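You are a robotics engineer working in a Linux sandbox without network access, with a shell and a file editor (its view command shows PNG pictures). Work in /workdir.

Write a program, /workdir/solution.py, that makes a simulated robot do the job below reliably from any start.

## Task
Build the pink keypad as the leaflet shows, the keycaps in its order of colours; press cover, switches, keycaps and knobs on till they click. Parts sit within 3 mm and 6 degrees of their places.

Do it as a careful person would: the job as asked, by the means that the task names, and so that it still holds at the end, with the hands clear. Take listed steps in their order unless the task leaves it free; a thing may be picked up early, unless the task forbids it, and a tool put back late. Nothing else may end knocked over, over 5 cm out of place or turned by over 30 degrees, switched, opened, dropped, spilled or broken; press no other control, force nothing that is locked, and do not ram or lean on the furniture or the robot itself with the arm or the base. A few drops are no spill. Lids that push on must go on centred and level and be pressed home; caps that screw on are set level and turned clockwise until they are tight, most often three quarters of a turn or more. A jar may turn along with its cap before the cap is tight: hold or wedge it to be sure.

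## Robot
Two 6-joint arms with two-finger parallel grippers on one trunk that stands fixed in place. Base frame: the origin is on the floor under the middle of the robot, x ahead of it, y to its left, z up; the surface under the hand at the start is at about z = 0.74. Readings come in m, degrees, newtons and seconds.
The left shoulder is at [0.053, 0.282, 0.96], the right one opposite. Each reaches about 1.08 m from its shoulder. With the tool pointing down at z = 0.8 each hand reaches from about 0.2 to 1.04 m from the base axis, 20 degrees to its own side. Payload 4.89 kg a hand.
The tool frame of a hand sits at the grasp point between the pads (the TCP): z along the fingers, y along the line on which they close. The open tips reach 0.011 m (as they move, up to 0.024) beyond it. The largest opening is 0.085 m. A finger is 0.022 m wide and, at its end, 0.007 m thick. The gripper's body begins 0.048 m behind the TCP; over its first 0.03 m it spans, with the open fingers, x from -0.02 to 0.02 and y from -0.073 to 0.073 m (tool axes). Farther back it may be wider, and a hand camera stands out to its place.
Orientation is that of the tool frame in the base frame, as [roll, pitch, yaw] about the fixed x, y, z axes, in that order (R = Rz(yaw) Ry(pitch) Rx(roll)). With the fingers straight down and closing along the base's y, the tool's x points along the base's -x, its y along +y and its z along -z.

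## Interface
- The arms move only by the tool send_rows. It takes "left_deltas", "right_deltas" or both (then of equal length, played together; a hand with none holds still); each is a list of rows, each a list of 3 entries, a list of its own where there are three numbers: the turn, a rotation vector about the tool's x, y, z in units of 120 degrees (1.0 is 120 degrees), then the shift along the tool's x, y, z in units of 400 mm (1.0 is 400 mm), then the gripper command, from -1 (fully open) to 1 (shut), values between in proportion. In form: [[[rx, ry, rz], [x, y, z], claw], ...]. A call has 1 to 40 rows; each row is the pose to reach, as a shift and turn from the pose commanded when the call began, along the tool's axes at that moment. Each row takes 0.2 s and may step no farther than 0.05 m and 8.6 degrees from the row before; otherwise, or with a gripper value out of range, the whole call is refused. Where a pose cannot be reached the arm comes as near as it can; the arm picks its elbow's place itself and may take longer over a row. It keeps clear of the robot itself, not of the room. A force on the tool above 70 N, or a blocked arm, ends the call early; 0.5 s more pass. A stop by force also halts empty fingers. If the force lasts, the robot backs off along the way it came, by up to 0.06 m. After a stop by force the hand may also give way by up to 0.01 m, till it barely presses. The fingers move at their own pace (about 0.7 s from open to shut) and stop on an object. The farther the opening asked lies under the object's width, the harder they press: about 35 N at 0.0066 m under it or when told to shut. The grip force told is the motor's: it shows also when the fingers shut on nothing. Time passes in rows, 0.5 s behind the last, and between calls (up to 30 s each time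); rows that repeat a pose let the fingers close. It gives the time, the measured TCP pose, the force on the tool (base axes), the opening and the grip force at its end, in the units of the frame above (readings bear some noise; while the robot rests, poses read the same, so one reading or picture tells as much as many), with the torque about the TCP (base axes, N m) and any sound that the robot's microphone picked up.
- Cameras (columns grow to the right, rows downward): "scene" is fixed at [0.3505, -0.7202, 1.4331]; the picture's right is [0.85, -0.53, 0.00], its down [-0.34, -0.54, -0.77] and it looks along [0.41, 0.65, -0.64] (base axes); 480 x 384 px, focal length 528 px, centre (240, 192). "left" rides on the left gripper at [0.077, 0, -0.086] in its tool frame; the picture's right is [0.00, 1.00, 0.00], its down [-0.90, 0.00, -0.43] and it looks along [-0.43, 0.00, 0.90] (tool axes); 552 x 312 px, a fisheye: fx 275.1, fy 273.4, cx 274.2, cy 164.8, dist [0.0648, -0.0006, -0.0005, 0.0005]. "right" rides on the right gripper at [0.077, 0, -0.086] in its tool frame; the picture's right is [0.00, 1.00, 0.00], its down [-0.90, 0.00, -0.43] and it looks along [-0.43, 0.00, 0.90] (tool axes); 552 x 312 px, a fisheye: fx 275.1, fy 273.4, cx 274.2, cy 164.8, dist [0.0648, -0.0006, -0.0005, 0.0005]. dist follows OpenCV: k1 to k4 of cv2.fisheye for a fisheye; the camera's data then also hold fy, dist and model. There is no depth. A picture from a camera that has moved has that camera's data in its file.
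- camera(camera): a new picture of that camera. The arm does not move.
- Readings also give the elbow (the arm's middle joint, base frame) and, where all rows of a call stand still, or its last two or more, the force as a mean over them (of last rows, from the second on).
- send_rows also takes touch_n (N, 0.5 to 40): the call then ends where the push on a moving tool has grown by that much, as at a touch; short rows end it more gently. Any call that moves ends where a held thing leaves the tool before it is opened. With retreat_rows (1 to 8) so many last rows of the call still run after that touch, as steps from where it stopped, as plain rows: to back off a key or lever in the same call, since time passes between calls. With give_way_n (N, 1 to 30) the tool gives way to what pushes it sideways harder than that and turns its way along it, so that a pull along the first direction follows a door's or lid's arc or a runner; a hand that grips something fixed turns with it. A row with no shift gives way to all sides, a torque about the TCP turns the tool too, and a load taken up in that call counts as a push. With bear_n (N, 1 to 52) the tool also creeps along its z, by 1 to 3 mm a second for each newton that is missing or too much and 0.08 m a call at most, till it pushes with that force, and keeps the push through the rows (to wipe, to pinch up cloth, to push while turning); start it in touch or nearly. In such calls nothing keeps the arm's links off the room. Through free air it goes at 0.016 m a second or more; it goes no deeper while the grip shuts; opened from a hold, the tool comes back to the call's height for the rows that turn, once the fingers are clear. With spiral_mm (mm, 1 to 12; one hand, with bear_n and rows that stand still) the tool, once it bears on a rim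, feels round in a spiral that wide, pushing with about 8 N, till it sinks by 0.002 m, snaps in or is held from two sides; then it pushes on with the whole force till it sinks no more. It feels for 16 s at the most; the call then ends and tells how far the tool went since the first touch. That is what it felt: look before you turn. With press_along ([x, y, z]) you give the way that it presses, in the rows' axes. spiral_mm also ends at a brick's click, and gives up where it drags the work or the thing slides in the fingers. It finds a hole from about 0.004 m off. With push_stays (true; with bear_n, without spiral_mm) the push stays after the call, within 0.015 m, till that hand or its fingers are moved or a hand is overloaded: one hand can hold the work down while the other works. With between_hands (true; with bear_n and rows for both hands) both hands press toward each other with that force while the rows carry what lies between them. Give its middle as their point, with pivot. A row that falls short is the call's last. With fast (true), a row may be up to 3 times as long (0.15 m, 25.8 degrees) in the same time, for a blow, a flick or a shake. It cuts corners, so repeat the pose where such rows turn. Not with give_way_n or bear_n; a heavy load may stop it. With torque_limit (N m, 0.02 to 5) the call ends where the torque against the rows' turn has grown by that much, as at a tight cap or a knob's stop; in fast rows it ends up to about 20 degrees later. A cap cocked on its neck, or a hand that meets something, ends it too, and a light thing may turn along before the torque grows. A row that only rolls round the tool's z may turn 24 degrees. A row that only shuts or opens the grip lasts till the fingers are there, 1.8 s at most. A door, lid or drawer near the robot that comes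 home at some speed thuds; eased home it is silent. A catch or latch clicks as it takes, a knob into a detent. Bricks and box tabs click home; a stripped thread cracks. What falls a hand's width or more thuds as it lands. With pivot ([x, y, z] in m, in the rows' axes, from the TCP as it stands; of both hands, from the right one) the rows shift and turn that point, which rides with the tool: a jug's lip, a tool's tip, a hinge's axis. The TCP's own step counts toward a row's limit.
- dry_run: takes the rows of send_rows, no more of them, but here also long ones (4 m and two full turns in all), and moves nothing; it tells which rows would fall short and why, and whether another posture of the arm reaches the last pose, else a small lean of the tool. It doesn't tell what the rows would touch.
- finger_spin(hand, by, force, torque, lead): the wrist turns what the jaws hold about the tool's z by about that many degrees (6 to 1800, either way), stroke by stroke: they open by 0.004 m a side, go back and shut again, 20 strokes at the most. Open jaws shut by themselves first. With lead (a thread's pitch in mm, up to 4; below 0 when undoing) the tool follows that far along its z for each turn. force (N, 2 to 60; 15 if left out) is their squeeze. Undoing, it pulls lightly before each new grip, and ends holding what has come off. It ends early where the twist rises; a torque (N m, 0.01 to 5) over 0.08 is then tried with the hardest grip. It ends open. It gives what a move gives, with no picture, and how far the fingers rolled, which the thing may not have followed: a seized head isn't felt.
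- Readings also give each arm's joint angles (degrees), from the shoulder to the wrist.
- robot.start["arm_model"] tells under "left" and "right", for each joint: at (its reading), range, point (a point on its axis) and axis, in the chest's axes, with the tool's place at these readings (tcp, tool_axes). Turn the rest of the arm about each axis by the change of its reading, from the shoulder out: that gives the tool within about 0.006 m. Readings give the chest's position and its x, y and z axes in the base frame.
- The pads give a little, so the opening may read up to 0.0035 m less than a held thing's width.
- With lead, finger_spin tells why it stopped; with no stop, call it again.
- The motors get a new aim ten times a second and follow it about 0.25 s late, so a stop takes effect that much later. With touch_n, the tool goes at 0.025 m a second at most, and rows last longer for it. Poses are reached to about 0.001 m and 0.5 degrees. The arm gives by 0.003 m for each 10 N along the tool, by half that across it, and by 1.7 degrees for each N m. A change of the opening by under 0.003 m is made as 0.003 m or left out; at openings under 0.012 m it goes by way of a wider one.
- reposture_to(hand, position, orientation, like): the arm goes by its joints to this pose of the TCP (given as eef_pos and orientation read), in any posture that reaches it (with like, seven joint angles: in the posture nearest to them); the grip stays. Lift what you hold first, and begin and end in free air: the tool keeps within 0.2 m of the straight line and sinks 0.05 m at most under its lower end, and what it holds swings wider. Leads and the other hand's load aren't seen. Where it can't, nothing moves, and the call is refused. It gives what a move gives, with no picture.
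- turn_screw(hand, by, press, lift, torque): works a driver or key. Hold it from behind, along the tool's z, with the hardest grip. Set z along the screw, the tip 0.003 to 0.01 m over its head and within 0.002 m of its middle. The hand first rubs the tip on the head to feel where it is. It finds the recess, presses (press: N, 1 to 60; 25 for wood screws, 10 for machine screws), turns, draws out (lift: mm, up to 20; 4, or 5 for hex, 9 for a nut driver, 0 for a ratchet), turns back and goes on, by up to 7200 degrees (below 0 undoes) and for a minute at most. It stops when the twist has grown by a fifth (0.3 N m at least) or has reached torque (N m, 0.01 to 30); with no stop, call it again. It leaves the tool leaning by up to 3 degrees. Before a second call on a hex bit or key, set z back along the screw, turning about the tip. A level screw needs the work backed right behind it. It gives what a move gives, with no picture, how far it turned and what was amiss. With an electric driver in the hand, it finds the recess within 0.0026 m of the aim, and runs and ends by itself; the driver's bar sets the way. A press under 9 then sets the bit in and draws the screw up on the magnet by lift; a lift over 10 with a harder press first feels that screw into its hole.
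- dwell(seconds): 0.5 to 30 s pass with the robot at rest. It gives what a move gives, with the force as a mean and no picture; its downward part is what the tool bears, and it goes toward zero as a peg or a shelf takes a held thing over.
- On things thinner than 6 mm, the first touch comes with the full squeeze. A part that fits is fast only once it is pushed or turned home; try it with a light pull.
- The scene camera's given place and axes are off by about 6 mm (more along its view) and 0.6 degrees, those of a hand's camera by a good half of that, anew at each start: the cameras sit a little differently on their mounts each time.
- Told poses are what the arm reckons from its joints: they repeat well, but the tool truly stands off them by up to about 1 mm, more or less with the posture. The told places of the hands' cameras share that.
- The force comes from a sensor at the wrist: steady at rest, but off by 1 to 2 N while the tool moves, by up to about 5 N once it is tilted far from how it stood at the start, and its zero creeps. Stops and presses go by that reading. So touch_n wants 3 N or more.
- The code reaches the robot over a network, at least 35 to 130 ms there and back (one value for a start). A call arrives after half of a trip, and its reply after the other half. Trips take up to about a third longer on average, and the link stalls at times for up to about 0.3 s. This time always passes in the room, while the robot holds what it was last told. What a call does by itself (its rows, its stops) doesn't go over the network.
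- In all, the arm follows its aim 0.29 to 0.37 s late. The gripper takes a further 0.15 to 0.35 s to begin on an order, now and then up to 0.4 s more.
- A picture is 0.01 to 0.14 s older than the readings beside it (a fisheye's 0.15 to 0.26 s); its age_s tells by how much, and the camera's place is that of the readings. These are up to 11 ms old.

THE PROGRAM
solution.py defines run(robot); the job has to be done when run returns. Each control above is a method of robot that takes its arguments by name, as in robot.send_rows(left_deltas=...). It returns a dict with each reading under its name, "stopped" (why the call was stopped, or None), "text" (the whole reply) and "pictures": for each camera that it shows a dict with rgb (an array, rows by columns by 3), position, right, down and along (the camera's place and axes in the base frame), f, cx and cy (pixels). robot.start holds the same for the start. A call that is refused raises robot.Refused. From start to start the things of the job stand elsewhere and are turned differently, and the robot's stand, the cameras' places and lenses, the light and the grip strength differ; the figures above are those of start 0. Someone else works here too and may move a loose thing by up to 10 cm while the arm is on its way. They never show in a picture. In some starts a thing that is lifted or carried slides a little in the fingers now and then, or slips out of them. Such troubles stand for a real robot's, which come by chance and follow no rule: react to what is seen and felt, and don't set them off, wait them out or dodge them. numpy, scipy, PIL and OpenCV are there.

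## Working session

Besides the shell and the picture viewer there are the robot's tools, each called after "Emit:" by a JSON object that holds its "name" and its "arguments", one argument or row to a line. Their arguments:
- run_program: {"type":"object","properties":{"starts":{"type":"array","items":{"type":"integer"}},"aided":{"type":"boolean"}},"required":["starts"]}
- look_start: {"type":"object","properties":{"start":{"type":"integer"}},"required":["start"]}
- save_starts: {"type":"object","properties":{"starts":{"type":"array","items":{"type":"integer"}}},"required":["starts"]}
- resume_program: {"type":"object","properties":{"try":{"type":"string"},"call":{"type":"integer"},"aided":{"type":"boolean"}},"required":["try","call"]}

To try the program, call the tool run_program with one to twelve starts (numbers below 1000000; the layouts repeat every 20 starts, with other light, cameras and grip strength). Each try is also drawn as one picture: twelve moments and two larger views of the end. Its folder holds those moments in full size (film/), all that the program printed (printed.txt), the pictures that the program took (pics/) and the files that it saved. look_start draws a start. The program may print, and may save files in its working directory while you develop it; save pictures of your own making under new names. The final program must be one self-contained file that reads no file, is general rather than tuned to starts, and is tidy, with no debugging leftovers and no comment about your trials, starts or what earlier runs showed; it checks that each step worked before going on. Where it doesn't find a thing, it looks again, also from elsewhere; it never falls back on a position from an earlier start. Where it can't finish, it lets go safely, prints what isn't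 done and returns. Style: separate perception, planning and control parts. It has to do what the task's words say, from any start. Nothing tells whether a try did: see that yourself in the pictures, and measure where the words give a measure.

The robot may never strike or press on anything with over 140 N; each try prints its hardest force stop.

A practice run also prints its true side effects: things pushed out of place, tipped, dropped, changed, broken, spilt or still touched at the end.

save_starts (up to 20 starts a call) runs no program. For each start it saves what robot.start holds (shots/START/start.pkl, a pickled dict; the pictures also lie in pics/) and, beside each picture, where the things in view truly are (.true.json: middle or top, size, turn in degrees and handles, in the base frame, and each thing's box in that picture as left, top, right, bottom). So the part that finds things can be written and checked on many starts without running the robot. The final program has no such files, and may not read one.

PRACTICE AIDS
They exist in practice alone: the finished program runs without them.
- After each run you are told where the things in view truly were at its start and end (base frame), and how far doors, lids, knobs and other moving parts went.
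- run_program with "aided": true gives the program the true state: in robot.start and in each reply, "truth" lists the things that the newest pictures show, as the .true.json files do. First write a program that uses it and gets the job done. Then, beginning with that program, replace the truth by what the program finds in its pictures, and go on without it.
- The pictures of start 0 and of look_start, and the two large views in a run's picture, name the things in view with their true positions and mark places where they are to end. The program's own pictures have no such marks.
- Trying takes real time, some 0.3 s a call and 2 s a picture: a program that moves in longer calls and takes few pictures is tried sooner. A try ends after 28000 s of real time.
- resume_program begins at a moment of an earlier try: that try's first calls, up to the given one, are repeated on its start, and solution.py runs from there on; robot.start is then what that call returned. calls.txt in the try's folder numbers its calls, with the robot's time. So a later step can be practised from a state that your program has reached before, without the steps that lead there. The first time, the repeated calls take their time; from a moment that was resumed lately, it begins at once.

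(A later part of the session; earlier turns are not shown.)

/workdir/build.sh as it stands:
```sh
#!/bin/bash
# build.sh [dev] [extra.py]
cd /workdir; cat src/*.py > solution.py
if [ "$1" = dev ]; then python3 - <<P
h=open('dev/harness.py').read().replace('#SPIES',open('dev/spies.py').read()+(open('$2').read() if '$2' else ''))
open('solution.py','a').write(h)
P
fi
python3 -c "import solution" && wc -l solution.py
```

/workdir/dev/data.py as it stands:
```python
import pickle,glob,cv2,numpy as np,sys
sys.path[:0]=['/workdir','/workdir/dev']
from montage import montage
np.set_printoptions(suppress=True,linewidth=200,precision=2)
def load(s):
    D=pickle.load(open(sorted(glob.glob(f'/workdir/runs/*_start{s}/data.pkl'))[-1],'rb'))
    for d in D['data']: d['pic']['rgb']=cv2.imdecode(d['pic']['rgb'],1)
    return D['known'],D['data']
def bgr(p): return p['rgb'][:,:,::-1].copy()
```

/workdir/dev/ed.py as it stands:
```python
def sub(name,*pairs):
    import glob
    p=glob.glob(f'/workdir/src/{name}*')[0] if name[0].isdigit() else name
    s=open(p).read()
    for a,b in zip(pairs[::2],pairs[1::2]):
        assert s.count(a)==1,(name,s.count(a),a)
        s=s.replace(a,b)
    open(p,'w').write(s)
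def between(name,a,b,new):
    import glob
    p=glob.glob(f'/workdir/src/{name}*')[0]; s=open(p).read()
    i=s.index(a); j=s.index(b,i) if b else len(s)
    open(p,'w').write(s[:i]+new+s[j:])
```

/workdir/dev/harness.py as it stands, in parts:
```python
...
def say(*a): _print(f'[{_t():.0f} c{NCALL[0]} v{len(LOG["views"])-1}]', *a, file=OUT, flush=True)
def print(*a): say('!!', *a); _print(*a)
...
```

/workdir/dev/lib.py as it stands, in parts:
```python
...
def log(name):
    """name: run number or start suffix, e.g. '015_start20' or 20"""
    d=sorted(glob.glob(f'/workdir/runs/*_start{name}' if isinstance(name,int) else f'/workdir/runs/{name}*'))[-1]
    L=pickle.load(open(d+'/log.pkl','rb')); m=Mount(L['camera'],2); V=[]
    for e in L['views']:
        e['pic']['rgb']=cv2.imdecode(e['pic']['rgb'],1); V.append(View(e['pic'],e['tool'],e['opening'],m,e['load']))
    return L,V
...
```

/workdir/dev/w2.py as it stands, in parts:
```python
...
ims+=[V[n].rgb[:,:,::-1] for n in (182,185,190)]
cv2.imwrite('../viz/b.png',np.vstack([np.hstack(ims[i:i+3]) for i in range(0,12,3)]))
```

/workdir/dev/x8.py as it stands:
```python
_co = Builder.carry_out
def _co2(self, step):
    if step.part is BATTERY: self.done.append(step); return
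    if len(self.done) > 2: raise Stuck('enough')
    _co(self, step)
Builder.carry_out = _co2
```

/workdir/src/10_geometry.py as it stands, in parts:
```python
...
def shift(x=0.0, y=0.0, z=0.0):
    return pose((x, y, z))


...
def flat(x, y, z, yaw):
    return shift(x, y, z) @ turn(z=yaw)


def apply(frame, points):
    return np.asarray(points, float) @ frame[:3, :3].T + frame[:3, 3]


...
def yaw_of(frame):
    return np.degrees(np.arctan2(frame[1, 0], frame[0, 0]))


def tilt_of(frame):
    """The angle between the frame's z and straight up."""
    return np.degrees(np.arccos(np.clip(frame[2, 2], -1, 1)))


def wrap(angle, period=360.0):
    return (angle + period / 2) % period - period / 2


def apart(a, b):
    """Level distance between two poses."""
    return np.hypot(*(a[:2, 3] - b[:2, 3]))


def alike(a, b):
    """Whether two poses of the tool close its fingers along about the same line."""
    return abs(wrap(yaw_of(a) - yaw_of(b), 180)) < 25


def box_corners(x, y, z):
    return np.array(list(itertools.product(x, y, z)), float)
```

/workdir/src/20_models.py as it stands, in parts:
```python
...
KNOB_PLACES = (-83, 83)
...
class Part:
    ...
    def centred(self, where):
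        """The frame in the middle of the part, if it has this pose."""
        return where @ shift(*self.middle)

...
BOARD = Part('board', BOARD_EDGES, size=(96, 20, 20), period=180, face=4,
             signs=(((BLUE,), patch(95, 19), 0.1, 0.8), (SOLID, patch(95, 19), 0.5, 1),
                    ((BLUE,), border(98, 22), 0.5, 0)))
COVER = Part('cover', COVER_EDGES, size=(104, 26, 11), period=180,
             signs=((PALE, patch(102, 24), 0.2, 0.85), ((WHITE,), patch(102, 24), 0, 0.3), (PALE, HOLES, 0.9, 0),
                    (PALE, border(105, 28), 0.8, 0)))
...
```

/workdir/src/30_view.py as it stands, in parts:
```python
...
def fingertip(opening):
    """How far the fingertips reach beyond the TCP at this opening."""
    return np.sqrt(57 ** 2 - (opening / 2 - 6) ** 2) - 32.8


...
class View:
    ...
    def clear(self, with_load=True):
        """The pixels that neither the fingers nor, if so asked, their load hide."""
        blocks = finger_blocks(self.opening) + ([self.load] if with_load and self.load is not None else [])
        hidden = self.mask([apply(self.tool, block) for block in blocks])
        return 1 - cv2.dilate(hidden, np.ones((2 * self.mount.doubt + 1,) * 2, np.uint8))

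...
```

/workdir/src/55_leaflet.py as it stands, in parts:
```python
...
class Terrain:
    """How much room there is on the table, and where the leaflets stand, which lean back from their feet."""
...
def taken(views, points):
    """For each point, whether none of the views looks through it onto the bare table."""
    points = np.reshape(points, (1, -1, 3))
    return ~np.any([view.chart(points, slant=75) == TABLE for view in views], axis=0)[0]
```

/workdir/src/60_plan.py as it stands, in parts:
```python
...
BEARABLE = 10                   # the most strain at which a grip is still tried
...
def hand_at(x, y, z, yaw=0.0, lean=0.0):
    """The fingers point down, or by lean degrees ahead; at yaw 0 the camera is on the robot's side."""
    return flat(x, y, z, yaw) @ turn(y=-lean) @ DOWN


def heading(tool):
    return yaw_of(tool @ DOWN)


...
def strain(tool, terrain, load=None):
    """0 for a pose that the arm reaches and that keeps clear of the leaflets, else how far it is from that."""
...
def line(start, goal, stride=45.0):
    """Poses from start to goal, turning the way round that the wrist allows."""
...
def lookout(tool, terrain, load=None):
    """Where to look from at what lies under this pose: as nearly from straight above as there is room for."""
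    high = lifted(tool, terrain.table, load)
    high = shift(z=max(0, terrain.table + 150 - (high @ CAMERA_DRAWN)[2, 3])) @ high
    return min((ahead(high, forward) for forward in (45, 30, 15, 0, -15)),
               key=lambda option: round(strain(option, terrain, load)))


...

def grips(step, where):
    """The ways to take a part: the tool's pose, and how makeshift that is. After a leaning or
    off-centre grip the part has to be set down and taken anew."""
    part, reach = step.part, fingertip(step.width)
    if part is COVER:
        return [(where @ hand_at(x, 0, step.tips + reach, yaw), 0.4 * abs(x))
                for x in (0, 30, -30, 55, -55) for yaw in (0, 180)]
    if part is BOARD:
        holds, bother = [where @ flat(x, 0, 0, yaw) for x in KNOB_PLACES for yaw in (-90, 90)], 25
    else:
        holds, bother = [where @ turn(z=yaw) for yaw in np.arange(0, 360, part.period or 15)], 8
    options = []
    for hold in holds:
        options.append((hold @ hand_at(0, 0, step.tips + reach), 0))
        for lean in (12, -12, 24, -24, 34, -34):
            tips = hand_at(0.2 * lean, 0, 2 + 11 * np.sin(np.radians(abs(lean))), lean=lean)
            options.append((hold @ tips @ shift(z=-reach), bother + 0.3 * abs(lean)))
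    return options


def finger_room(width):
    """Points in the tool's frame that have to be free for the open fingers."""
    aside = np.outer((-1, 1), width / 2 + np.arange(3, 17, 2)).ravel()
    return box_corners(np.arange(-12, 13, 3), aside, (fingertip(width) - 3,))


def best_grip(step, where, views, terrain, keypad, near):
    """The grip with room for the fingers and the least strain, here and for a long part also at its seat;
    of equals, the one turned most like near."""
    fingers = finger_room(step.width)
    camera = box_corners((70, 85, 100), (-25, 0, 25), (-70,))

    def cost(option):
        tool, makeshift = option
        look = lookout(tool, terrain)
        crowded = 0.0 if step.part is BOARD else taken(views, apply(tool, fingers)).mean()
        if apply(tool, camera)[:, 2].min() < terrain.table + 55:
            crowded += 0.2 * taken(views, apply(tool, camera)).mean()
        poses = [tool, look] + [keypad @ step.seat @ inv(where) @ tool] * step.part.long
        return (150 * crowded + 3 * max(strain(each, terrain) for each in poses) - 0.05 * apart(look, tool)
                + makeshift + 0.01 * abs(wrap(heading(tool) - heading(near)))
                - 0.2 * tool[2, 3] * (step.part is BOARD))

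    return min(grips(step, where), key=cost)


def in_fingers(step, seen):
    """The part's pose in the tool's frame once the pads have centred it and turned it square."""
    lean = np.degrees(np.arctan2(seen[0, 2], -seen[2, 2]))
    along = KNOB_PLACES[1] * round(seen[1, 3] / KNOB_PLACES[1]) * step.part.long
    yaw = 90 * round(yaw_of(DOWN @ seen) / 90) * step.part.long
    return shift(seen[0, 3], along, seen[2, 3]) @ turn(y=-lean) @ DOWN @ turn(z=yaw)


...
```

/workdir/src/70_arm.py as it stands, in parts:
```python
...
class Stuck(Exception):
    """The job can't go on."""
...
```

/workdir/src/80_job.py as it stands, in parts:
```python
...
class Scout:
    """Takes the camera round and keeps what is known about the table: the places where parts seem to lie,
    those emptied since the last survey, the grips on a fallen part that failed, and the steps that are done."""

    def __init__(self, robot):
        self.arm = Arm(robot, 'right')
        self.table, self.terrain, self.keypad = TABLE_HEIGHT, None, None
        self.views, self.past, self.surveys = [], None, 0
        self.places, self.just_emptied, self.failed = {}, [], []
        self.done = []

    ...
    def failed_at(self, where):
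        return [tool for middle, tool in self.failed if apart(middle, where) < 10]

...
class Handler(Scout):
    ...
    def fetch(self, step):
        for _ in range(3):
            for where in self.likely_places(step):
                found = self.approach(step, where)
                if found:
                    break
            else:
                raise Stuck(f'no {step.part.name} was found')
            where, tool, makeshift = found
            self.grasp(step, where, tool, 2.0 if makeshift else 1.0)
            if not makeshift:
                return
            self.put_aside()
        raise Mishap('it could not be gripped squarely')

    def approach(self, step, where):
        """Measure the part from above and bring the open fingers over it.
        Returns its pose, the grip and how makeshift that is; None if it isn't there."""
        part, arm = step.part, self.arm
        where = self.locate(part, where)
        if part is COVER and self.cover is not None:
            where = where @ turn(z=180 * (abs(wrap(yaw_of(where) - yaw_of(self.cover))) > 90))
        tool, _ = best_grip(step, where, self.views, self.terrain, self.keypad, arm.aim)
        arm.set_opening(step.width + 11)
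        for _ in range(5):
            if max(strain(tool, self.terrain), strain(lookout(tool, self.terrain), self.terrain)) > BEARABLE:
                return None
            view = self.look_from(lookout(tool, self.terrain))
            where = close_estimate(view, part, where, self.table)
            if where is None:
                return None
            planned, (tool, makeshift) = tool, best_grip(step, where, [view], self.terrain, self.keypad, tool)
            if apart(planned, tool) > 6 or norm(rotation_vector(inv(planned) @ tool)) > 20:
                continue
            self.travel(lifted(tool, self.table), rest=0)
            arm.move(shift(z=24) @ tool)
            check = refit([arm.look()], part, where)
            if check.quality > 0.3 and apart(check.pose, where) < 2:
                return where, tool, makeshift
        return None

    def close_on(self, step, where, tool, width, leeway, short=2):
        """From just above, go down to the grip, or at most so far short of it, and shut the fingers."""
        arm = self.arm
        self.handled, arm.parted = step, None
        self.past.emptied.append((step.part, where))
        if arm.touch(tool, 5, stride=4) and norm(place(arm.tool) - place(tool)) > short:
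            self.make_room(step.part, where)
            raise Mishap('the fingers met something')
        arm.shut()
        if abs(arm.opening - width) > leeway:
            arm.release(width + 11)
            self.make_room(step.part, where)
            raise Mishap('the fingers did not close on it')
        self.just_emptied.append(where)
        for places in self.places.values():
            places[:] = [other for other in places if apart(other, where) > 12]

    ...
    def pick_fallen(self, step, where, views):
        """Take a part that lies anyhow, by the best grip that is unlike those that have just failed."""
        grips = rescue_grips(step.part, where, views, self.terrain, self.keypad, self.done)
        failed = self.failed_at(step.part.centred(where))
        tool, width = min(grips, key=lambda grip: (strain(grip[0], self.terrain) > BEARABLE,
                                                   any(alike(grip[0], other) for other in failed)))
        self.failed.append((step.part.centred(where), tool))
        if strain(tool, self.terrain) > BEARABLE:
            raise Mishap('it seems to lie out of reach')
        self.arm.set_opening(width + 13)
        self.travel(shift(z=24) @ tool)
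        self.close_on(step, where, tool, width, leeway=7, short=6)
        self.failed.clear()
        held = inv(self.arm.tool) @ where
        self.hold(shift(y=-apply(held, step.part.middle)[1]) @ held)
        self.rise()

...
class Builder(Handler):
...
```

```bash
cd /workdir && head -48 runs/043_start134/trace.txt | cut -c1-220; cd dev; cat > w4.py <<'P'
from lib import *
L,V=log('043_start134')
import sys
print([(i,e['tag'][:14]) for i,e in enumerate(L['views']) if 'approach' in e['tag']][:20])
idx=[i for i,e in enumerate(L['views']) if 'approach' in e['tag']]
sel=[idx[k] for k in (3,4,5,8,9,10,11,-2,-1)]
ims=[]
for i in sel:
    im=np.ascontiguousarray(V[i].rgb[:,:,::-1]); cv2.putText(im,str(i),(5,25),0,0.8,(0,255,255),2); ims.append(im)
cv2.imwrite('../viz/b.png',np.vstack([np.hstack(ims[i:i+3]) for i in range(0,9,3)]))
P
python3 w4.py
```

```text
[185 c19 v8] survey 
[210 c35 v16] calibrate 8 views cam [ 0.87  0.29  2.61 -0.13  0.    0.14] z 740.04 tilt 0.33
[230 c44 v20] find_keypad [ 599.31 -106.01  740.19] -90.20 true d[0.19 0.  ] foot 0.74 tilt 0
[235 c46 v21] read_order ('white', 'yellow', 'teal', 'purple', 'red', 'green')
[235 c46 v21] fit_resting board q 0.54 z 746 tilt 6 False
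[252 c55 v25] fit_resting board q 0.87 z 747 tilt 22 True
[258 c57 v26] refit q 0.81 d [-0.15 -0.32 -0.1 ] r [ 0.   -0.16  0.27]
[258 c57 v26] close_estimate board [728.35 152.94 747.13] yaw 120.4 tilt 22.0 moved 0.4 true d[3.65 2.06] foot 0.74 tilt 22
[258 c57 v26] best_grip yaw 30 makeshift 32.2 strain 0
[261 c60 v27] refit q 0.82 d [-0.06 -0.05  0.18] r [ 0.07  0.16 -0.28]
[263 c61 v27]    send {'touch_n': 5} z 776.1 err [0.01 0.59 0.13] F [0.0, -0.5, 1.2] w 23.5 
[265 c62 v27] in_fingers [  7.26 -83.54  28.04] w 12.1
[267 c64 v27] TEXT [686.5 225.3 829.7] 29.40000000000001 176.84252495749362 time: 266.8 left_eef_pos: [0.3998, 0.5, 1.0497] left_orientation: [-180.0, 0.0, 180.0] left_ft_force: [0.4, -0.2, 0.2] left_torque: [0.03, 0.05,
[267 c64 v27]    send {} z 829.7 err [-124.49   66.17   70.03] F [0.2, -0.3, 0.4] w 0.0 stop stopped in row 1 (right hand): the held thing left the tool; the commanded pose is now the measured one
[267 c64 v27] !! board: it slipped out of the fingers
[290 c84 v36] survey 
[290 c84 v36] fit_resting board q 0.79 z 743 tilt 6 False
[308 c93 v40] fit_resting board q 0.88 z 742 tilt 7 True
[308 c93 v40] fit_resting board q 0.35 z 728 tilt 6 False
[308 c93 v40] fit_resting board q 0.40 z 770 tilt 22 True
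[308 c93 v40] fit_resting board q 0.14 z 752 tilt 11 False
[326 c97 v42] fit_resting board q 0.30 z 775 tilt 40 True
[326 c97 v42] fit_resting board q 0.45 z 742 tilt 4 False
[347 c99 v43] fit_resting board q 0.83 z 742 tilt 6 True
[366 c101 v44] refit q 0.81 d [-0.02 -0.32  0.27] r [ 1.53 -0.4   0.05]
[366 c101 v44] close_estimate board [719.9  159.57 741.98] yaw 126.7 tilt 7.6 moved 0.3 true d[1.1  0.43] foot 0.74 tilt 7
[366 c101 v44] best_grip yaw 37 makeshift 0 strain 12
[368 c102 v44]    send {} z 817.2 err [3.53 0.56 0.89] F [0.8, 0.0, 0.6] w 22.9 
[369 c103 v44]    send {} z 791.7 err [ 4.04 -0.16  1.16] F [1.0, -0.1, 0.8] w 22.9 
[369 c104 v45] refit q 0.78 d [ 0.14 -0.11 -0.27] r [-0.27 -0.12  0.11]
[371 c105 v45]    send {'touch_n': 5} z 783.6 err [  4.21   0.37 -14.85] F [0.6, -0.2, 1.9] w 22.9 stop
[371 c105 v45] !! board: the fingers met something
[378 c108 v45]    send {} z 986.5 err [ 2.39  1.6  -0.91] F [0.9, -0.6, 1.1] w 85.1 
[395 c125 v54] survey 
[395 c125 v54] fit_resting board q 0.78 z 743 tilt 6 False
[412 c134 v58] fit_resting board q 0.86 z 742 tilt 7 True
[412 c134 v58] fit_resting board q 0.36 z 750 tilt 8 False
[412 c134 v58] fit_resting board q 0.48 z 767 tilt 35 True
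[412 c134 v58] fit_resting board q 0.45 z 741 tilt 6 False
[430 c138 v60] fit_resting board q 0.85 z 743 tilt 6 True
[450 c140 v61] refit q 0.87 d [-0.28 -0.41  0.67] r [ 1.07 -0.05 -0.13]
[450 c140 v61] close_estimate board [719.97 159.44 742.17] yaw 126.6 tilt 7.1 moved 0.5 true d[1.03 0.56] foot 0.74 tilt 7
[450 c140 v61] best_grip yaw 37 makeshift 0 strain 10
[453 c143 v62] refit q 0.82 d [-0.28 -0.05 -0.1 ] r [ 0.09 -0.1   0.1 ]
[455 c144 v62]    send {'touch_n': 5} z 784.0 err [  1.48   0.36 -15.45] F [0.8, -0.2, 2.2] w 23.5 stop
[455 c144 v62] !! board: the fingers met something
[479 c164 v71] survey 
[479 c164 v71] fit_resting board q 0.80 z 743 tilt 6 False
[(22, 'look_from/appr'), (23, 'look_from/appr'), (24, 'look_from/appr'), (25, 'look_from/appr'), (26, 'look_from/appr'), (27, 'approach'), (37, 'look_from/appr'), (38, 'look_from/appr'), (39, 'look_from/appr'), (40, 'look_from/appr'), (41, 'look_from/appr'), (42, 'look_from/appr'), (43, 'look_from/appr'), (44, 'look_from/appr'), (45, 'approach'), (55, 'look_from/appr'), (56, 'look_from/appr'), (57, 'look_from/appr'), (58, 'look_from/appr'), (59, 'look_from/appr')]
```

View /workdir/viz/b.png

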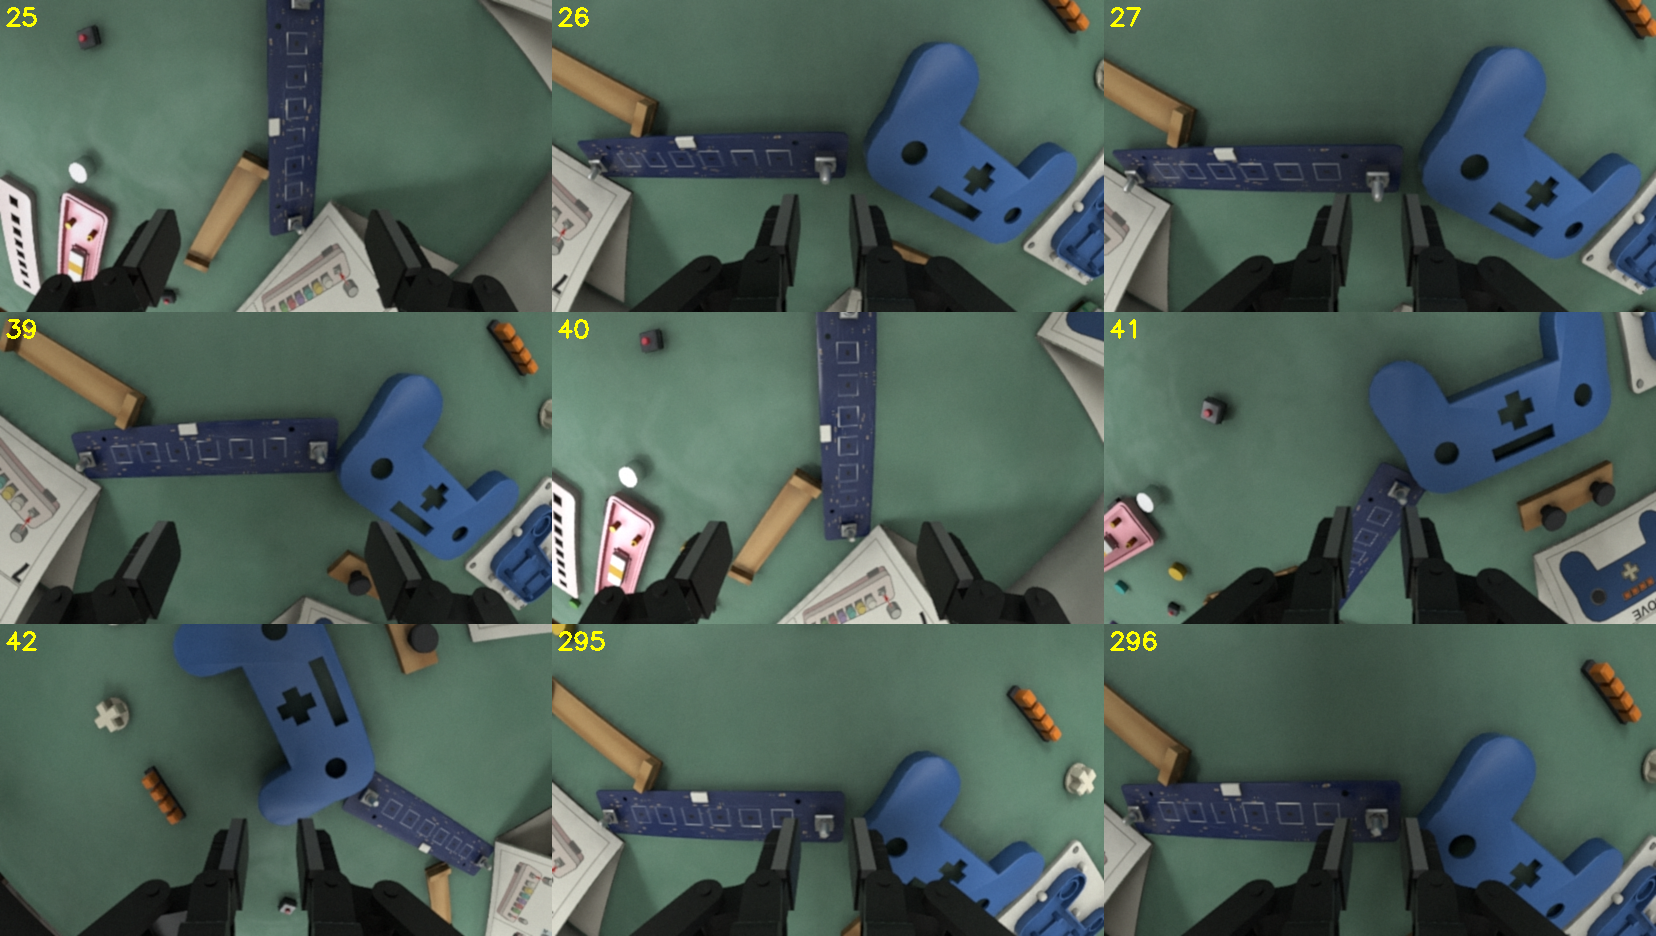

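```bash
cd /workdir/dev && python3 - <<'P'
from ed import *
between('60','def grips(step, where):','def finger_room','''def grips(step, where):
    """The ways to take a part: the tool's pose, and how makeshift that is. After a grip that leans, is
    off the cover's middle or goes across the board, the part has to be set down and taken anew."""
    part, reach = step.part, fingertip(step.width)
    if part is COVER:
        return [(where @ hand_at(x, 0, step.tips + reach, yaw), 0.4 * abs(x))
                for x in (0, 30, -30, 55, -55) for yaw in (0, 180)]
    places, period, bother = (KNOB_PLACES, 90, 25) if part is BOARD else ((0,), part.period or 15, 8)
    options = []
    for x, yaw in itertools.product(places, range(0, 360, period)):
        hold, across = where @ flat(x, 0, 0, yaw), part is BOARD and yaw % 180 == 0
        options.append((hold @ hand_at(0, 0, step.tips + reach), bother * across))
        for lean in (12, -12, 24, -24, 34, -34):
            tips = hand_at(0.2 * lean, 0, 2 + 11 * np.sin(np.radians(abs(lean))), lean=lean)
            options.append((hold @ tips @ shift(z=-reach), bother + 10 * across + 0.3 * abs(lean)))
    return options


''')
between('60','def best_grip(','def in_fingers','''def best_grip(step, where, views, terrain, keypad, near, failed):
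    """The grip with room for the fingers and the least strain, here and for a long part also at its seat,
    that is unlike the failed ones; of equals, the one turned most like near."""
    options, fingers = grips(step, where), finger_room(step.width)
    camera = box_corners((70, 85, 100), (-25, 0, 25), (-70,))

    def at_seat(tool):
        return strain(keypad @ step.seat @ inv(where) @ tool, terrain) if step.part.long else 0

    def cost(option):
        tool, makeshift = option
        look = lookout(tool, terrain)
        crowded = 0.0 if step.part is BOARD else taken(views, apply(tool, fingers)).mean()
        if apply(tool, camera)[:, 2].min() < terrain.table + 55:
            crowded += 0.2 * taken(views, apply(tool, camera)).mean()
        strained = max(strain(tool, terrain), strain(look, terrain), least if makeshift else at_seat(tool))
        return (150 * crowded + 3 * strained + 50 * (strained > BEARABLE) - 0.05 * apart(look, tool)
                + makeshift + 20 * sum(alike(tool, other) for other in failed)
                + 0.01 * abs(wrap(heading(tool) - heading(near))) - 0.2 * tool[2, 3] * (step.part is BOARD))

    least = min(at_seat(tool) for tool, makeshift in options if not makeshift)
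    return min(options, key=cost)


''')
sub('10','''    """Whether two poses of the tool close its fingers along about the same line."""
    return abs(wrap(yaw_of(a) - yaw_of(b), 180)) < 25''','''    """Whether two poses of the tool close its fingers along about the same line."""
    return abs(wrap(yaw_of(a) - yaw_of(b), 180)) < 25 and apart(a, b) < 28''')
sub('80','the grips on a fallen part that failed, and the steps that are done."""','the grips that have just failed, and the steps that are done."""',
"tool, _ = best_grip(step, where, self.views, self.terrain, self.keypad, arm.aim)",
"failed = self.failed_at(part.centred(where))\n        tool, _ = best_grip(step, where, self.views, self.terrain, self.keypad, arm.aim, failed)",
"best_grip(step, where, [view], self.terrain, self.keypad, tool)","best_grip(step, where, [view], self.terrain, self.keypad, tool, failed)",
"""        self.past.emptied.append((step.part, where))
""","""        self.past.emptied.append((step.part, where))
        self.failed.append((step.part.centred(where), tool))
""",
"""        self.just_emptied.append(where)
""","""        self.failed.clear()
        self.just_emptied.append(where)
""",
"""        self.failed.append((step.part.centred(where), tool))
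        if strain(tool, self.terrain) > BEARABLE:
""","""        if strain(tool, self.terrain) > BEARABLE:
            self.failed.append((step.part.centred(where), tool))
""",
"""short=6)
        self.failed.clear()
""","""short=6)
""")
P
cd ..; awk 'length>120{print FILENAME": "FNR}' src/*.py; grep -n "best_grip" dev/spies.py; cat dev/x3.py dev/x5.py | head -70
```

```text
6:spy('best_grip', lambda r, *a: f'yaw {heading(r[0]):.0f} makeshift {r[1]} strain {strain(r[0], a[3]):.0f}' if len(a[2]) == 1 else None)
SEED = 1; CHANCE = dict(battery=.25, board=.2, cover=.15, switch=.2, keycap=.2, knob=.4)
RNG = [None]; PLAN = {}
_travel = Builder.travel
def _travel2(self, goal, rest=3):
    arm = self.arm
    if RNG[0] is None:
        RNG[0] = np.random.default_rng(int(abs(arm.robot.start['pictures']['right']['rgb'].astype(int).sum())) + SEED)
    rng = RNG[0]; caller = sys._getframe(2).f_code.co_name if sys._getframe(1).f_code.co_name == 'look_from' else sys._getframe(1).f_code.co_name
    if caller == '<listcomp>': caller = sys._getframe(3).f_code.co_name
    if arm.load is not None and caller in ('line_up', 'catches') and not PLAN.get((len(self.done), self.handled.part.name)):
        kind = self.handled.part.name.split()[-1]
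        if rng.random() < CHANCE[kind]:
            PLAN[len(self.done), self.handled.part.name] = True
            poses = route(arm.aim, goal, self.terrain, arm.load)
            k = len(poses) if rng.random() < .4 else rng.integers(1, len(poses) + 1)
            if k > 2: arm.follow(poses[:k - 2], 0)
            load, arm.load = arm.load, None
            arm.set_opening(arm.opening + 25); arm.follow((poses[max(0, k - 2):] + [poses[-1]] * 5)[:5], 0)
            arm.parted = arm.tool; say('!! INJECT', kind)
            raise Mishap('injected')
    _travel(self, goal, rest)
Builder.travel = _travel2
SEED = 5; CHANCE = dict(battery=.4, board=.35, cover=.35, switch=.25, keycap=.2, knob=.5)
RNG = [None]; PLAN = {}
_settle = Arm.settle
def _settle2(arm, goal):
    self = B[0]
    if RNG[0] is None:
        RNG[0] = np.random.default_rng(int(abs(arm.robot.start['pictures']['right']['rgb'].astype(int).sum())) + SEED)
    rng = RNG[0]; key = (len(self.done), self.handled.part.name)
    kind = self.handled.part.name.split()[-1]
    if not PLAN.get(key) and rng.random() < CHANCE[kind]:
        PLAN[key] = True
        if rng.random() < .5: _settle(arm, goal)
        load, arm.load = arm.load, None
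        arm.set_opening(arm.opening + 8); arm.follow([arm.aim] * 4, 0)
        arm.parted = arm.tool; say('!! INJECT', kind)
        raise Mishap('injected')
    _settle(arm, goal)
Arm.settle = _settle2
```

```bash
cd /workdir && ./build.sh dev dev/x8.py
```

```text
2030 solution.py
```

Emit:
{"name": "resume_program", "arguments": {
  "try": "041_start134",
  "call": 87,
  "aided": true
}}

```text
start 134: the program ran to its end; ended at 440 s after 161 calls; force stops 0; side effects: none; picture: runs/044_start134/film.png
truly, at the start (base frame, m): keypad case middle [0.597, -0.106, 0.75], turned -90.0 degrees; keypad battery middle [0.608, -0.309, 0.745], turned 33.0 degrees; keypad board middle [0.71, 0.128, 0.762], turned 119.0 degrees; keypad cover middle [0.512, -0.144, 0.746], turned 93.0 degrees; key switch middle [0.448, -0.022, 0.748], turned -4.0 degrees; white keycap middle [0.381, -0.286, 0.745], turned 139.0 degrees; key switch middle [0.396, -0.098, 0.748], turned 125.0 degrees; yellow keycap middle [0.666, -0.018, 0.745], turned -54.0 degrees; key switch middle [0.393, 0.09, 0.748], turned 47.0 degrees; teal keycap middle [0.657, -0.158, 0.745], turned 76.0 degrees; key switch middle [0.712, -0.088, 0.748], turned -55.0 degrees; purple keycap middle [0.719, -0.317, 0.745], turned 67.0 degrees; key switch middle [0.434, 0.02, 0.748], turned 90.0 degrees; red keycap middle [0.394, -0.208, 0.745], turned -32.0 degrees; key switch middle [0.563, 0.139, 0.748], turned -51.0 degrees; green keycap middle [0.533, -0.28, 0.745], turned 146.0 degrees
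truly, at the end (base frame, m): keypad case middle [0.597, -0.106, 0.75], turned -90.0 degrees; keypad battery middle [0.6, -0.106, 0.75], turned -90.0 degrees; keypad board middle [0.6, -0.106, 0.766], turned -90.0 degrees; keypad cover middle [0.6, -0.106, 0.758], turned -90.0 degrees; key switch middle [0.448, -0.022, 0.748], turned -4.0 degrees; white keycap middle [0.381, -0.286, 0.745], turned 139.0 degrees; key switch middle [0.396, -0.098, 0.748], turned 125.0 degrees; yellow keycap middle [0.506, 0.077, 0.745], turned -53.0 degrees; key switch middle [0.393, 0.09, 0.748], turned 47.0 degrees; teal keycap middle [0.657, -0.158, 0.745], turned 76.0 degrees; key switch middle [0.712, -0.088, 0.748], turned -55.0 degrees; purple keycap middle [0.719, -0.317, 0.745], turned 67.0 degrees; key switch middle [0.434, 0.02, 0.748], turned 90.0 degrees; red keycap middle [0.394, -0.208, 0.745], turned -32.0 degrees; key switch middle [0.563, 0.139, 0.748], turned -51.0 degrees; green keycap middle [0.533, -0.28, 0.745], turned 146.0 degrees
Stopped because enough. Not done: switch, switch, switch, switch, switch, switch, white keycap, yellow keycap, teal keycap, purple keycap, red keycap, green keycap, knob, knob.
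END done 3 real 145
```

```bash
cd /workdir && grep -v "fit_resting.*False\|refit" runs/044_start134/trace.txt | head -60 | cut -c1-190
```

```text
[185 c19 v8] survey 
[210 c35 v16] calibrate 8 views cam [ 0.75  0.08  2.57 -0.22  0.04 -0.07] z 740.04 tilt 0.42
[230 c44 v20] find_keypad [ 599.33 -106.13  740.11] -89.99 true d[0.17 0.13] foot 0.74 tilt 0
[235 c46 v21] read_order ('white', 'yellow', 'teal', 'purple', 'red', 'green')
[253 c55 v25] fit_resting board q 0.86 z 748 tilt 22 True
[259 c57 v26] close_estimate board [728.56 153.35 747.11] yaw 120.5 tilt 22.1 moved 0.7 true d[3.44 1.65] foot 0.74 tilt 22
[259 c57 v26] best_grip yaw 31 makeshift 32.2 strain 0
[264 c61 v27]    send {'touch_n': 5} z 775.7 err [-0.28 -0.09  0.17] F [0.3, -0.1, 0.5] w 23.5 
[266 c62 v27] in_fingers [  7.01 -83.19  27.84] w 12.1
[274 c67 v28]    send {'touch_n': 4.0} z 769.3 err [-2.83  0.24 -6.39] F [-0.2, 0.8, 0.4] w 12.1 stop
[274 c67 v28] touch foot -15.16 over seat
[291 c77 v32] fit_resting board q 0.91 z 740 tilt 0 True
[302 c81 v33] close_estimate board [506.    75.07 740.74] yaw 91.0 tilt 0.7 moved 0.4 true d[-0.   -0.07] foot 0.74 tilt 0
[302 c81 v33] best_grip yaw -179 makeshift 0 strain 0
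[307 c85 v34]    send {'touch_n': 5} z 766.9 err [ 0.09  0.23 -0.08] F [0.5, 0.1, 1.0] w 22.9 
[309 c86 v34] in_fingers [ 0.12 82.88 25.53] w 12.1
[317 c90 v35] measure_keypad True [ 0.31 -0.38  0.54  0.03] last view q 0.95 n 270 [ 0. -0. -0.]
[320 c92 v35]    send {'touch_n': 6} z 793.4 err [ 0.11  0.13 -0.03] F [0.6, 0.1, 0.4] w 12.1 
[320 c92 v35] touch foot 11.03 over seat
[322 c94 v36] measure_keypad True [-0.04 -0.01 -0.06 -0.01] last view q 0.93 n 125 [-0.1  -0.12 -0.1 ]
[324 c95 v36] settle [-0.02  0.09 -0.38 -0.   -0.06 -0.08]
[326 c96 v36]    send {'touch_n': 4.0} z 783.2 err [-0.13  0.09 -4.88] F [0.9, 0.1, 1.2] w 12.1 stop
[326 c96 v36] touch foot 0.88 over seat
[342 c106 v40] measure_keypad True [-0.31  0.43  0.16 -0.08] last view q 0.74 n 125 [-0.05  0.09  0.09]
[342 c106 v40] fit_laid q 0.67 err 1.4 [ 0.21 -0.27 -0.59  1.53  0.12  0.31]
[342 c106 v40] install === board 0 done
[346 c108 v41] close_estimate yellow keycap [665.9  -18.47 739.67] yaw 0.0 tilt 0.0 moved 1.4 true d[0.1  0.47] foot 0.74 tilt 0
[346 c108 v41] best_grip yaw 90 makeshift 0 strain 0
[351 c112 v42]    send {'touch_n': 5} z 766.2 err [-0.17 -0.5   0.09] F [0.3, -0.5, 0.6] w 28.8 
[353 c113 v42] in_fingers [ 0.12  0.54 26.43] w 18.0
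[368 c120 v43] settle [ 0.25  0.11 -0.46  0.2  -0.1  -0.05]
[372 c121 v43]    send {'touch_n': 3} z 785.3 err [ 0.44  0.42 -3.46] F [0.4, -0.4, 1.6] w 18.0 stop
[372 c121 v43] touch foot 6.32 over seat
[373 c122 v43] catches True yaw 93
[386 c129 v44] settle [-0.04 -0.08  0.21  0.1  -0.2   0.13]
[391 c130 v44]    send {'touch_n': 3} z 781.8 err [-0.24 -0.09 -0.09] F [0.4, -0.1, 1.0] w 18.0 
[391 c130 v44] touch foot 2.82 over seat
[392 c131 v44] catches False yaw -87
[399 c135 v45]    send {'touch_n': 4.0} z 766.7 err [-0.45 -0.33 -6.26] F [0.4, 0.2, 1.6] w 17.6 stop
[399 c135 v45] touch foot -12.28 over seat
[404 c139 v46] close_estimate cover [ 512.13 -144.29  740.04] yaw 93.3 tilt 0.2 moved 0.6 true d[-0.13  0.29] foot 0.74 tilt 0
[404 c139 v46] best_grip yaw 93 makeshift 0.0 strain 0
[410 c143 v47]    send {'touch_n': 5} z 763.6 err [-0.37 -0.32 -0.49] F [0.3, 0.0, 1.0] w 63.6 
[412 c144 v47] in_fingers [ 0.44  0.22 23.16] w 51.9
[422 c150 v49] measure_keypad True [ 0.02  0.1  -0.83  0.32] last view q 0.74 n 108 [0.  0.  0.1]
[422 c150 v49] fit_held q 0.97 n 165 d [ 0.23 -0.23 -0.2   0.03 -0.28  0.07]
[425 c152 v49]    send {'touch_n': 6} z 785.1 err [-0.24 -0.21 -0.02] F [-0.1, -0.3, 0.6] w 51.9 
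[425 c152 v49] touch foot 10.02 over seat
[426 c154 v50] fit_held q 1.00 n 170 d [-0.05  0.01  0.19 -0.31  0.16 -0.04]
[426 c154 v50] measure_keypad True [ 0.01 -0.   -0.04  0.01] last view q 0.00 n 0 [ 0. -0.  0.]
[428 c155 v50] settle [-0.23  0.03 -0.05  0.28  0.08 -0.06]
[431 c156 v50]    send {'touch_n': 4.0} z 776.7 err [ 0.09 -0.04 -5.85] F [0.4, -0.5, 1.3] w 51.9 stop
[431 c156 v50] touch foot 1.85 over seat
[433 c157 v50]    send {'touch_n': 26} z 775.2 err [  0.39   0.06 -15.5 ] F [0.5, 0.0, 2.1] w 51.9 stop heard: snap
[433 c157 v50] touch foot 0.35 over seat
[436 c159 v50] install === cover 0 done
[436 c159 v50] !! Stopped because enough. Not done: switch, switch, switch, switch, switch, switch, white keycap, yellow keycap, teal keycap, purple keycap, red keycap, green keycap, knob, k
[440 c161 v50] !! END done 3 real 145
```

```bash
cd /workdir && cat > dev/x9.py <<'P'
_co = Builder.carry_out
def _co2(self, step):
    if len(self.done) > 1: raise Stuck('enough')
    _co(self, step)
Builder.carry_out = _co2
NG = [0]
_grasp = Builder.grasp
def _grasp2(self, step, where, tool, leeway):
    NG[0] += step.part is BOARD
    _grasp(self, step, where, tool, leeway)
Builder.grasp = _grasp2
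_grips = grips
def grips(step, where):
    g = _grips(step, where)
    if step.part is BOARD and NG[0] < 2:
        want = (25,) if NG[0] == 0 else (32.2, 35.2)
        g = [(t, m if any(abs(m - w) < .01 for w in want) else m + 500) for t, m in g] + [(shift(x=2000) @ g[0][0], 0)]
    return g
_note = Terrain.note
def _note2(self, view):
    b = B[0]
    if b and b.arm.load is not None:
        t = [t for t in LAST_TRUTH[0] if 'board' in t['name']]
        if t: say('CARRY tilt true', t[0]['tilt'], 'plan %.0f' % tilt_of(b.arm.tool @ b.held), 'centre miss', np.array(t[0]['centre']) * 1e3 - apply(b.arm.tool @ b.held, (0, 0, 10)))
    _note(self, view)
Terrain.note = _note2
P
./build.sh dev dev/x9.py
```

```text
2050 solution.py
```

Emit:
{"name": "run_program", "arguments": {
  "starts": [41,42,46,52,55],
  "aided": true
}}

```text
start 41: the program ran to its end; ended at 311 s after 167 calls; force stops 0; side effects: none; picture: runs/045_start41/film.png
truly, at the start (base frame, m): keypad case middle [0.661, -0.071, 0.75], turned -91.0 degrees; keypad battery middle [0.409, -0.23, 0.745], turned 129.0 degrees; keypad board middle [0.468, -0.046, 0.759], turned -111.0 degrees; keypad cover middle [0.587, -0.079, 0.746], turned -91.0 degrees; key switch middle [0.734, -0.105, 0.748], turned -24.0 degrees; white keycap middle [0.686, -0.296, 0.745], turned 42.0 degrees; key switch middle [0.782, -0.052, 0.748], turned -72.0 degrees; yellow keycap middle [0.798, -0.301, 0.745], turned 5.0 degrees; key switch middle [0.62, 0.21, 0.748], turned -177.0 degrees; teal keycap middle [0.833, -0.346, 0.745], turned 145.0 degrees; key switch middle [0.386, 0.063, 0.748], turned -160.0 degrees; purple keycap middle [0.619, -0.256, 0.745], turned 84.0 degrees; key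 switch middle [0.717, 0.082, 0.748], turned 43.0 degrees; red keycap middle [0.676, -0.218, 0.745], turned 104.0 degrees; green keycap middle [0.7, -0.369, 0.745], turned 30.0 degrees; silver knob middle [0.743, -0.191, 0.748], turned 45.0 degrees
truly, at the end (base frame, m): keypad case middle [0.661, -0.071, 0.75], turned -91.0 degrees; keypad battery middle [0.664, -0.071, 0.75], turned 89.0 degrees; keypad board middle [0.468, -0.046, 0.759], turned -111.0 degrees; keypad cover middle [0.587, -0.079, 0.746], turned -91.0 degrees; key switch middle [0.734, -0.105, 0.748], turned -24.0 degrees; white keycap middle [0.686, -0.296, 0.745], turned 42.0 degrees; key switch middle [0.782, -0.052, 0.748], turned -72.0 degrees; yellow keycap middle [0.798, -0.301, 0.745], turned 5.0 degrees; key switch middle [0.62, 0.21, 0.748], turned -177.0 degrees; teal keycap middle [0.833, -0.346, 0.745], turned 145.0 degrees; key switch middle [0.386, 0.063, 0.748], turned -160.0 degrees; purple keycap middle [0.619, -0.256, 0.745], turned 84.0 degrees; key switch middle [0.717, 0.082, 0.748], turned 43.0 degrees; red keycap middle [0.676, -0.218, 0.745], turned 104.0 degrees; green keycap middle [0.7, -0.369, 0.745], turned 30.0 degrees; silver knob middle [0.743, -0.191, 0.748], turned 45.0 degrees
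Stopped because no board was found. Not done: board, cover, switch, switch, switch, switch, switch, switch, white keycap, yellow keycap, teal keycap, purple keycap, red keycap, green keycap, knob, knob.
END done 1 real 207

start 42: the program ran to its end; ended at 282 s after 164 calls; force stops 0; side effects: none; picture: runs/045_start42/film.png
truly, at the start (base frame, m): keypad case middle [0.692, -0.068, 0.75], turned -94.0 degrees; keypad battery middle [0.786, -0.266, 0.745], turned 0.0 degrees; keypad board middle [0.492, 0.187, 0.757], turned -167.0 degrees; keypad cover middle [0.492, 0.006, 0.746], turned 79.0 degrees; key switch middle [0.719, -0.26, 0.748], turned 137.0 degrees; white keycap middle [0.986, -0.302, 0.745], turned -14.0 degrees; key switch middle [0.816, -0.06, 0.748], turned -14.0 degrees; yellow keycap middle [0.59, -0.267, 0.745], turned -85.0 degrees; key switch middle [0.747, 0.084, 0.748], turned 32.0 degrees; teal keycap middle [0.798, -0.205, 0.745], turned -157.0 degrees; key switch middle [0.547, 0.17, 0.748], turned -38.0 degrees; purple keycap middle [0.851, -0.292, 0.745], turned 115.0 degrees; key switch middle [0.495, 0.163, 0.748], turned 12.0 degrees; red keycap middle [0.616, -0.143, 0.745], turned 38.0 degrees; key switch middle [0.503, 0.288, 0.748], turned 115.0 degrees; green keycap middle [0.753, -0.221, 0.745], turned -89.0 degrees
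truly, at the end (base frame, m): keypad case middle [0.692, -0.068, 0.75], turned -94.0 degrees; keypad battery middle [0.695, -0.067, 0.75], turned -95.0 degrees; keypad board middle [0.695, -0.068, 0.766], turned -94.0 degrees; keypad cover middle [0.492, 0.006, 0.746], turned 79.0 degrees; key switch middle [0.719, -0.26, 0.748], turned 137.0 degrees; white keycap middle [0.986, -0.302, 0.745], turned -14.0 degrees; key switch middle [0.816, -0.06, 0.748], turned -14.0 degrees; yellow keycap middle [0.59, -0.267, 0.745], turned -85.0 degrees; key switch middle [0.747, 0.084, 0.748], turned 32.0 degrees; teal keycap middle [0.798, -0.205, 0.745], turned -157.0 degrees; key switch middle [0.547, 0.17, 0.748], turned -38.0 degrees; purple keycap middle [0.851, -0.292, 0.745], turned 115.0 degrees; key switch middle [0.495, 0.162, 0.748], turned 12.0 degrees; red keycap middle [0.616, -0.143, 0.745], turned 38.0 degrees; key switch middle [0.503, 0.288, 0.748], turned 115.0 degrees; green keycap middle [0.753, -0.221, 0.745], turned -89.0 degrees
Stopped because enough. Not done: cover, switch, switch, switch, switch, switch, switch, white keycap, yellow keycap, teal keycap, purple keycap, red keycap, green keycap, knob, knob.
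END done 2 real 155

start 46: the program ran to its end; ended at 302 s after 176 calls; force stops 0; side effects: none; picture: runs/045_start46/film.png
truly, at the start (base frame, m): keypad case middle [0.685, -0.092, 0.75], turned 91.0 degrees; keypad battery middle [0.785, -0.263, 0.745], turned -14.0 degrees; keypad board middle [0.751, 0.131, 0.754], turned -58.0 degrees; keypad cover middle [0.493, 0.172, 0.746], turned 123.0 degrees; key switch middle [0.491, -0.041, 0.748], turned 70.0 degrees; white keycap middle [0.452, -0.307, 0.745], turned 102.0 degrees; key switch middle [0.652, 0.224, 0.748], turned 65.0 degrees; yellow keycap middle [0.602, 0.013, 0.745], turned -175.0 degrees; key switch middle [0.456, -0.037, 0.748], turned 156.0 degrees; teal keycap middle [0.574, -0.313, 0.745], turned 8.0 degrees; key switch middle [0.555, 0.041, 0.748], turned -144.0 degrees; purple keycap middle [0.46, -0.133, 0.745], turned -155.0 degrees; key switch middle [0.531, -0.009, 0.748], turned 170.0 degrees; red keycap middle [0.79, -0.038, 0.745], turned 171.0 degrees; key switch middle [0.575, -0.087, 0.748], turned -21.0 degrees; green keycap middle [0.657, -0.353, 0.745], turned 73.0 degrees
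truly, at the end (base frame, m): keypad case middle [0.685, -0.092, 0.75], turned 91.0 degrees; keypad battery middle [0.683, -0.092, 0.75], turned 91.0 degrees; keypad board middle [0.682, -0.092, 0.766], turned 91.0 degrees; keypad cover middle [0.493, 0.172, 0.746], turned 123.0 degrees; key switch middle [0.491, -0.041, 0.748], turned 70.0 degrees; white keycap middle [0.452, -0.307, 0.745], turned 102.0 degrees; key switch middle [0.652, 0.224, 0.748], turned 65.0 degrees; yellow keycap middle [0.602, 0.013, 0.745], turned -175.0 degrees; key switch middle [0.456, -0.037, 0.748], turned 156.0 degrees; teal keycap middle [0.574, -0.313, 0.745], turned 8.0 degrees; key switch middle [0.555, 0.041, 0.748], turned -144.0 degrees; purple keycap middle [0.46, -0.133, 0.745], turned -155.0 degrees; key switch middle [0.531, -0.009, 0.748], turned 170.0 degrees; red keycap middle [0.79, -0.038, 0.745], turned 171.0 degrees; key switch middle [0.575, -0.087, 0.748], turned -21.0 degrees; green keycap middle [0.657, -0.353, 0.745], turned 73.0 degrees
Stopped because enough. Not done: cover, switch, switch, switch, switch, switch, switch, white keycap, yellow keycap, teal keycap, purple keycap, red keycap, green keycap, knob, knob.
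END done 2 real 163

start 52: the program ran to its end; ended at 275 s after 181 calls; force stops 0; side effects: none; picture: runs/045_start52/film.png
truly, at the start (base frame, m): keypad case middle [0.716, -0.18, 0.75], turned -86.0 degrees; keypad battery middle [0.824, -0.194, 0.745], turned 61.0 degrees; keypad board middle [0.609, -0.15, 0.761], turned 72.0 degrees; keypad cover middle [0.619, -0.178, 0.746], turned -89.0 degrees; key switch middle [0.663, 0.224, 0.748], turned -91.0 degrees; white keycap middle [0.502, -0.21, 0.745], turned -100.0 degrees; key switch middle [0.686, -0.005, 0.748], turned -138.0 degrees; yellow keycap middle [0.857, -0.4, 0.745], turned -6.0 degrees; key switch middle [0.722, 0.018, 0.748], turned -176.0 degrees; teal keycap middle [0.895, -0.422, 0.745], turned -29.0 degrees; key switch middle [0.619, 0.156, 0.748], turned -140.0 degrees; purple keycap middle [0.544, -0.322, 0.745], turned -21.0 degrees; key switch middle [0.488, -0.056, 0.748], turned 162.0 degrees; red keycap middle [0.833, -0.271, 0.745], turned 13.0 degrees; key switch middle [0.801, -0.097, 0.748], turned 169.0 degrees; green keycap middle [0.45, -0.327, 0.745], turned 41.0 degrees
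truly, at the end (base frame, m): keypad case middle [0.716, -0.18, 0.75], turned -86.0 degrees; keypad battery middle [0.718, -0.18, 0.75], turned 94.0 degrees; keypad board middle [0.58, 0.06, 0.75], turned -78.0 degrees; keypad cover middle [0.619, -0.178, 0.745], turned -89.0 degrees; key switch middle [0.663, 0.224, 0.748], turned -91.0 degrees; white keycap middle [0.502, -0.21, 0.745], turned -100.0 degrees; key switch middle [0.686, -0.005, 0.748], turned -138.0 degrees; yellow keycap middle [0.857, -0.4, 0.745], turned -6.0 degrees; key switch middle [0.722, 0.018, 0.748], turned -176.0 degrees; teal keycap middle [0.895, -0.422, 0.745], turned -29.0 degrees; key switch middle [0.619, 0.156, 0.748], turned -140.0 degrees; purple keycap middle [0.544, -0.322, 0.745], turned -21.0 degrees; key switch middle [0.488, -0.056, 0.748], turned 162.0 degrees; red keycap middle [0.833, -0.271, 0.745], turned 13.0 degrees; key switch middle [0.801, -0.097, 0.748], turned 169.0 degrees; green keycap middle [0.45, -0.327, 0.745], turned 41.0 degrees
Stopped because no board was found. Not done: board, cover, switch, switch, switch, switch, switch, switch, white keycap, yellow keycap, teal keycap, purple keycap, red keycap, green keycap, knob, knob.
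END done 1 real 160

start 55: the program ran to its end; ended at 240 s after 153 calls; force stops 0; side effects: none; picture: runs/045_start55/film.png
truly, at the start (base frame, m): keypad case middle [0.673, 0.029, 0.75], turned -93.0 degrees; keypad battery middle [0.785, -0.255, 0.745], turned -33.0 degrees; keypad board middle [0.59, 0.225, 0.75], turned -153.0 degrees; keypad cover middle [0.579, -0.034, 0.746], turned -86.0 degrees; key switch middle [0.456, 0.071, 0.748], turned 142.0 degrees; white keycap middle [0.762, -0.125, 0.745], turned -93.0 degrees; key switch middle [0.741, -0.013, 0.748], turned 89.0 degrees; yellow keycap middle [0.712, -0.295, 0.745], turned 11.0 degrees; key switch middle [0.747, 0.276, 0.748], turned -99.0 degrees; teal keycap middle [0.652, -0.244, 0.745], turned 42.0 degrees; key switch middle [0.588, -0.201, 0.748], turned 175.0 degrees; purple keycap middle [0.646, -0.201, 0.745], turned -171.0 degrees; key switch middle [0.5, -0.034, 0.748], turned 40.0 degrees; red keycap middle [0.727, -0.176, 0.745], turned -134.0 degrees; key switch middle [0.448, -0.026, 0.748], turned 20.0 degrees; green keycap middle [0.496, 0.006, 0.745], turned 13.0 degrees
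truly, at the end (base frame, m): keypad case middle [0.673, 0.029, 0.75], turned -93.0 degrees; keypad battery middle [0.676, 0.029, 0.75], turned 87.0 degrees; keypad board middle [0.676, 0.029, 0.766], turned -93.0 degrees; keypad cover middle [0.579, -0.034, 0.746], turned -86.0 degrees; key switch middle [0.456, 0.071, 0.748], turned 142.0 degrees; white keycap middle [0.762, -0.125, 0.745], turned -93.0 degrees; key switch middle [0.741, -0.013, 0.748], turned 89.0 degrees; yellow keycap middle [0.712, -0.295, 0.745], turned 11.0 degrees; key switch middle [0.747, 0.276, 0.748], turned -99.0 degrees; teal keycap middle [0.652, -0.244, 0.745], turned 42.0 degrees; key switch middle [0.588, -0.201, 0.748], turned 175.0 degrees; purple keycap middle [0.646, -0.201, 0.745], turned -171.0 degrees; key switch middle [0.5, -0.034, 0.748], turned 40.0 degrees; red keycap middle [0.727, -0.176, 0.745], turned -134.0 degrees; key switch middle [0.448, -0.026, 0.748], turned 20.0 degrees; green keycap middle [0.496, 0.006, 0.745], turned 13.0 degrees
Stopped because enough. Not done: cover, switch, switch, switch, switch, switch, switch, white keycap, yellow keycap, teal keycap, purple keycap, red keycap, green keycap, knob, knob.
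END done 2 real 127
```

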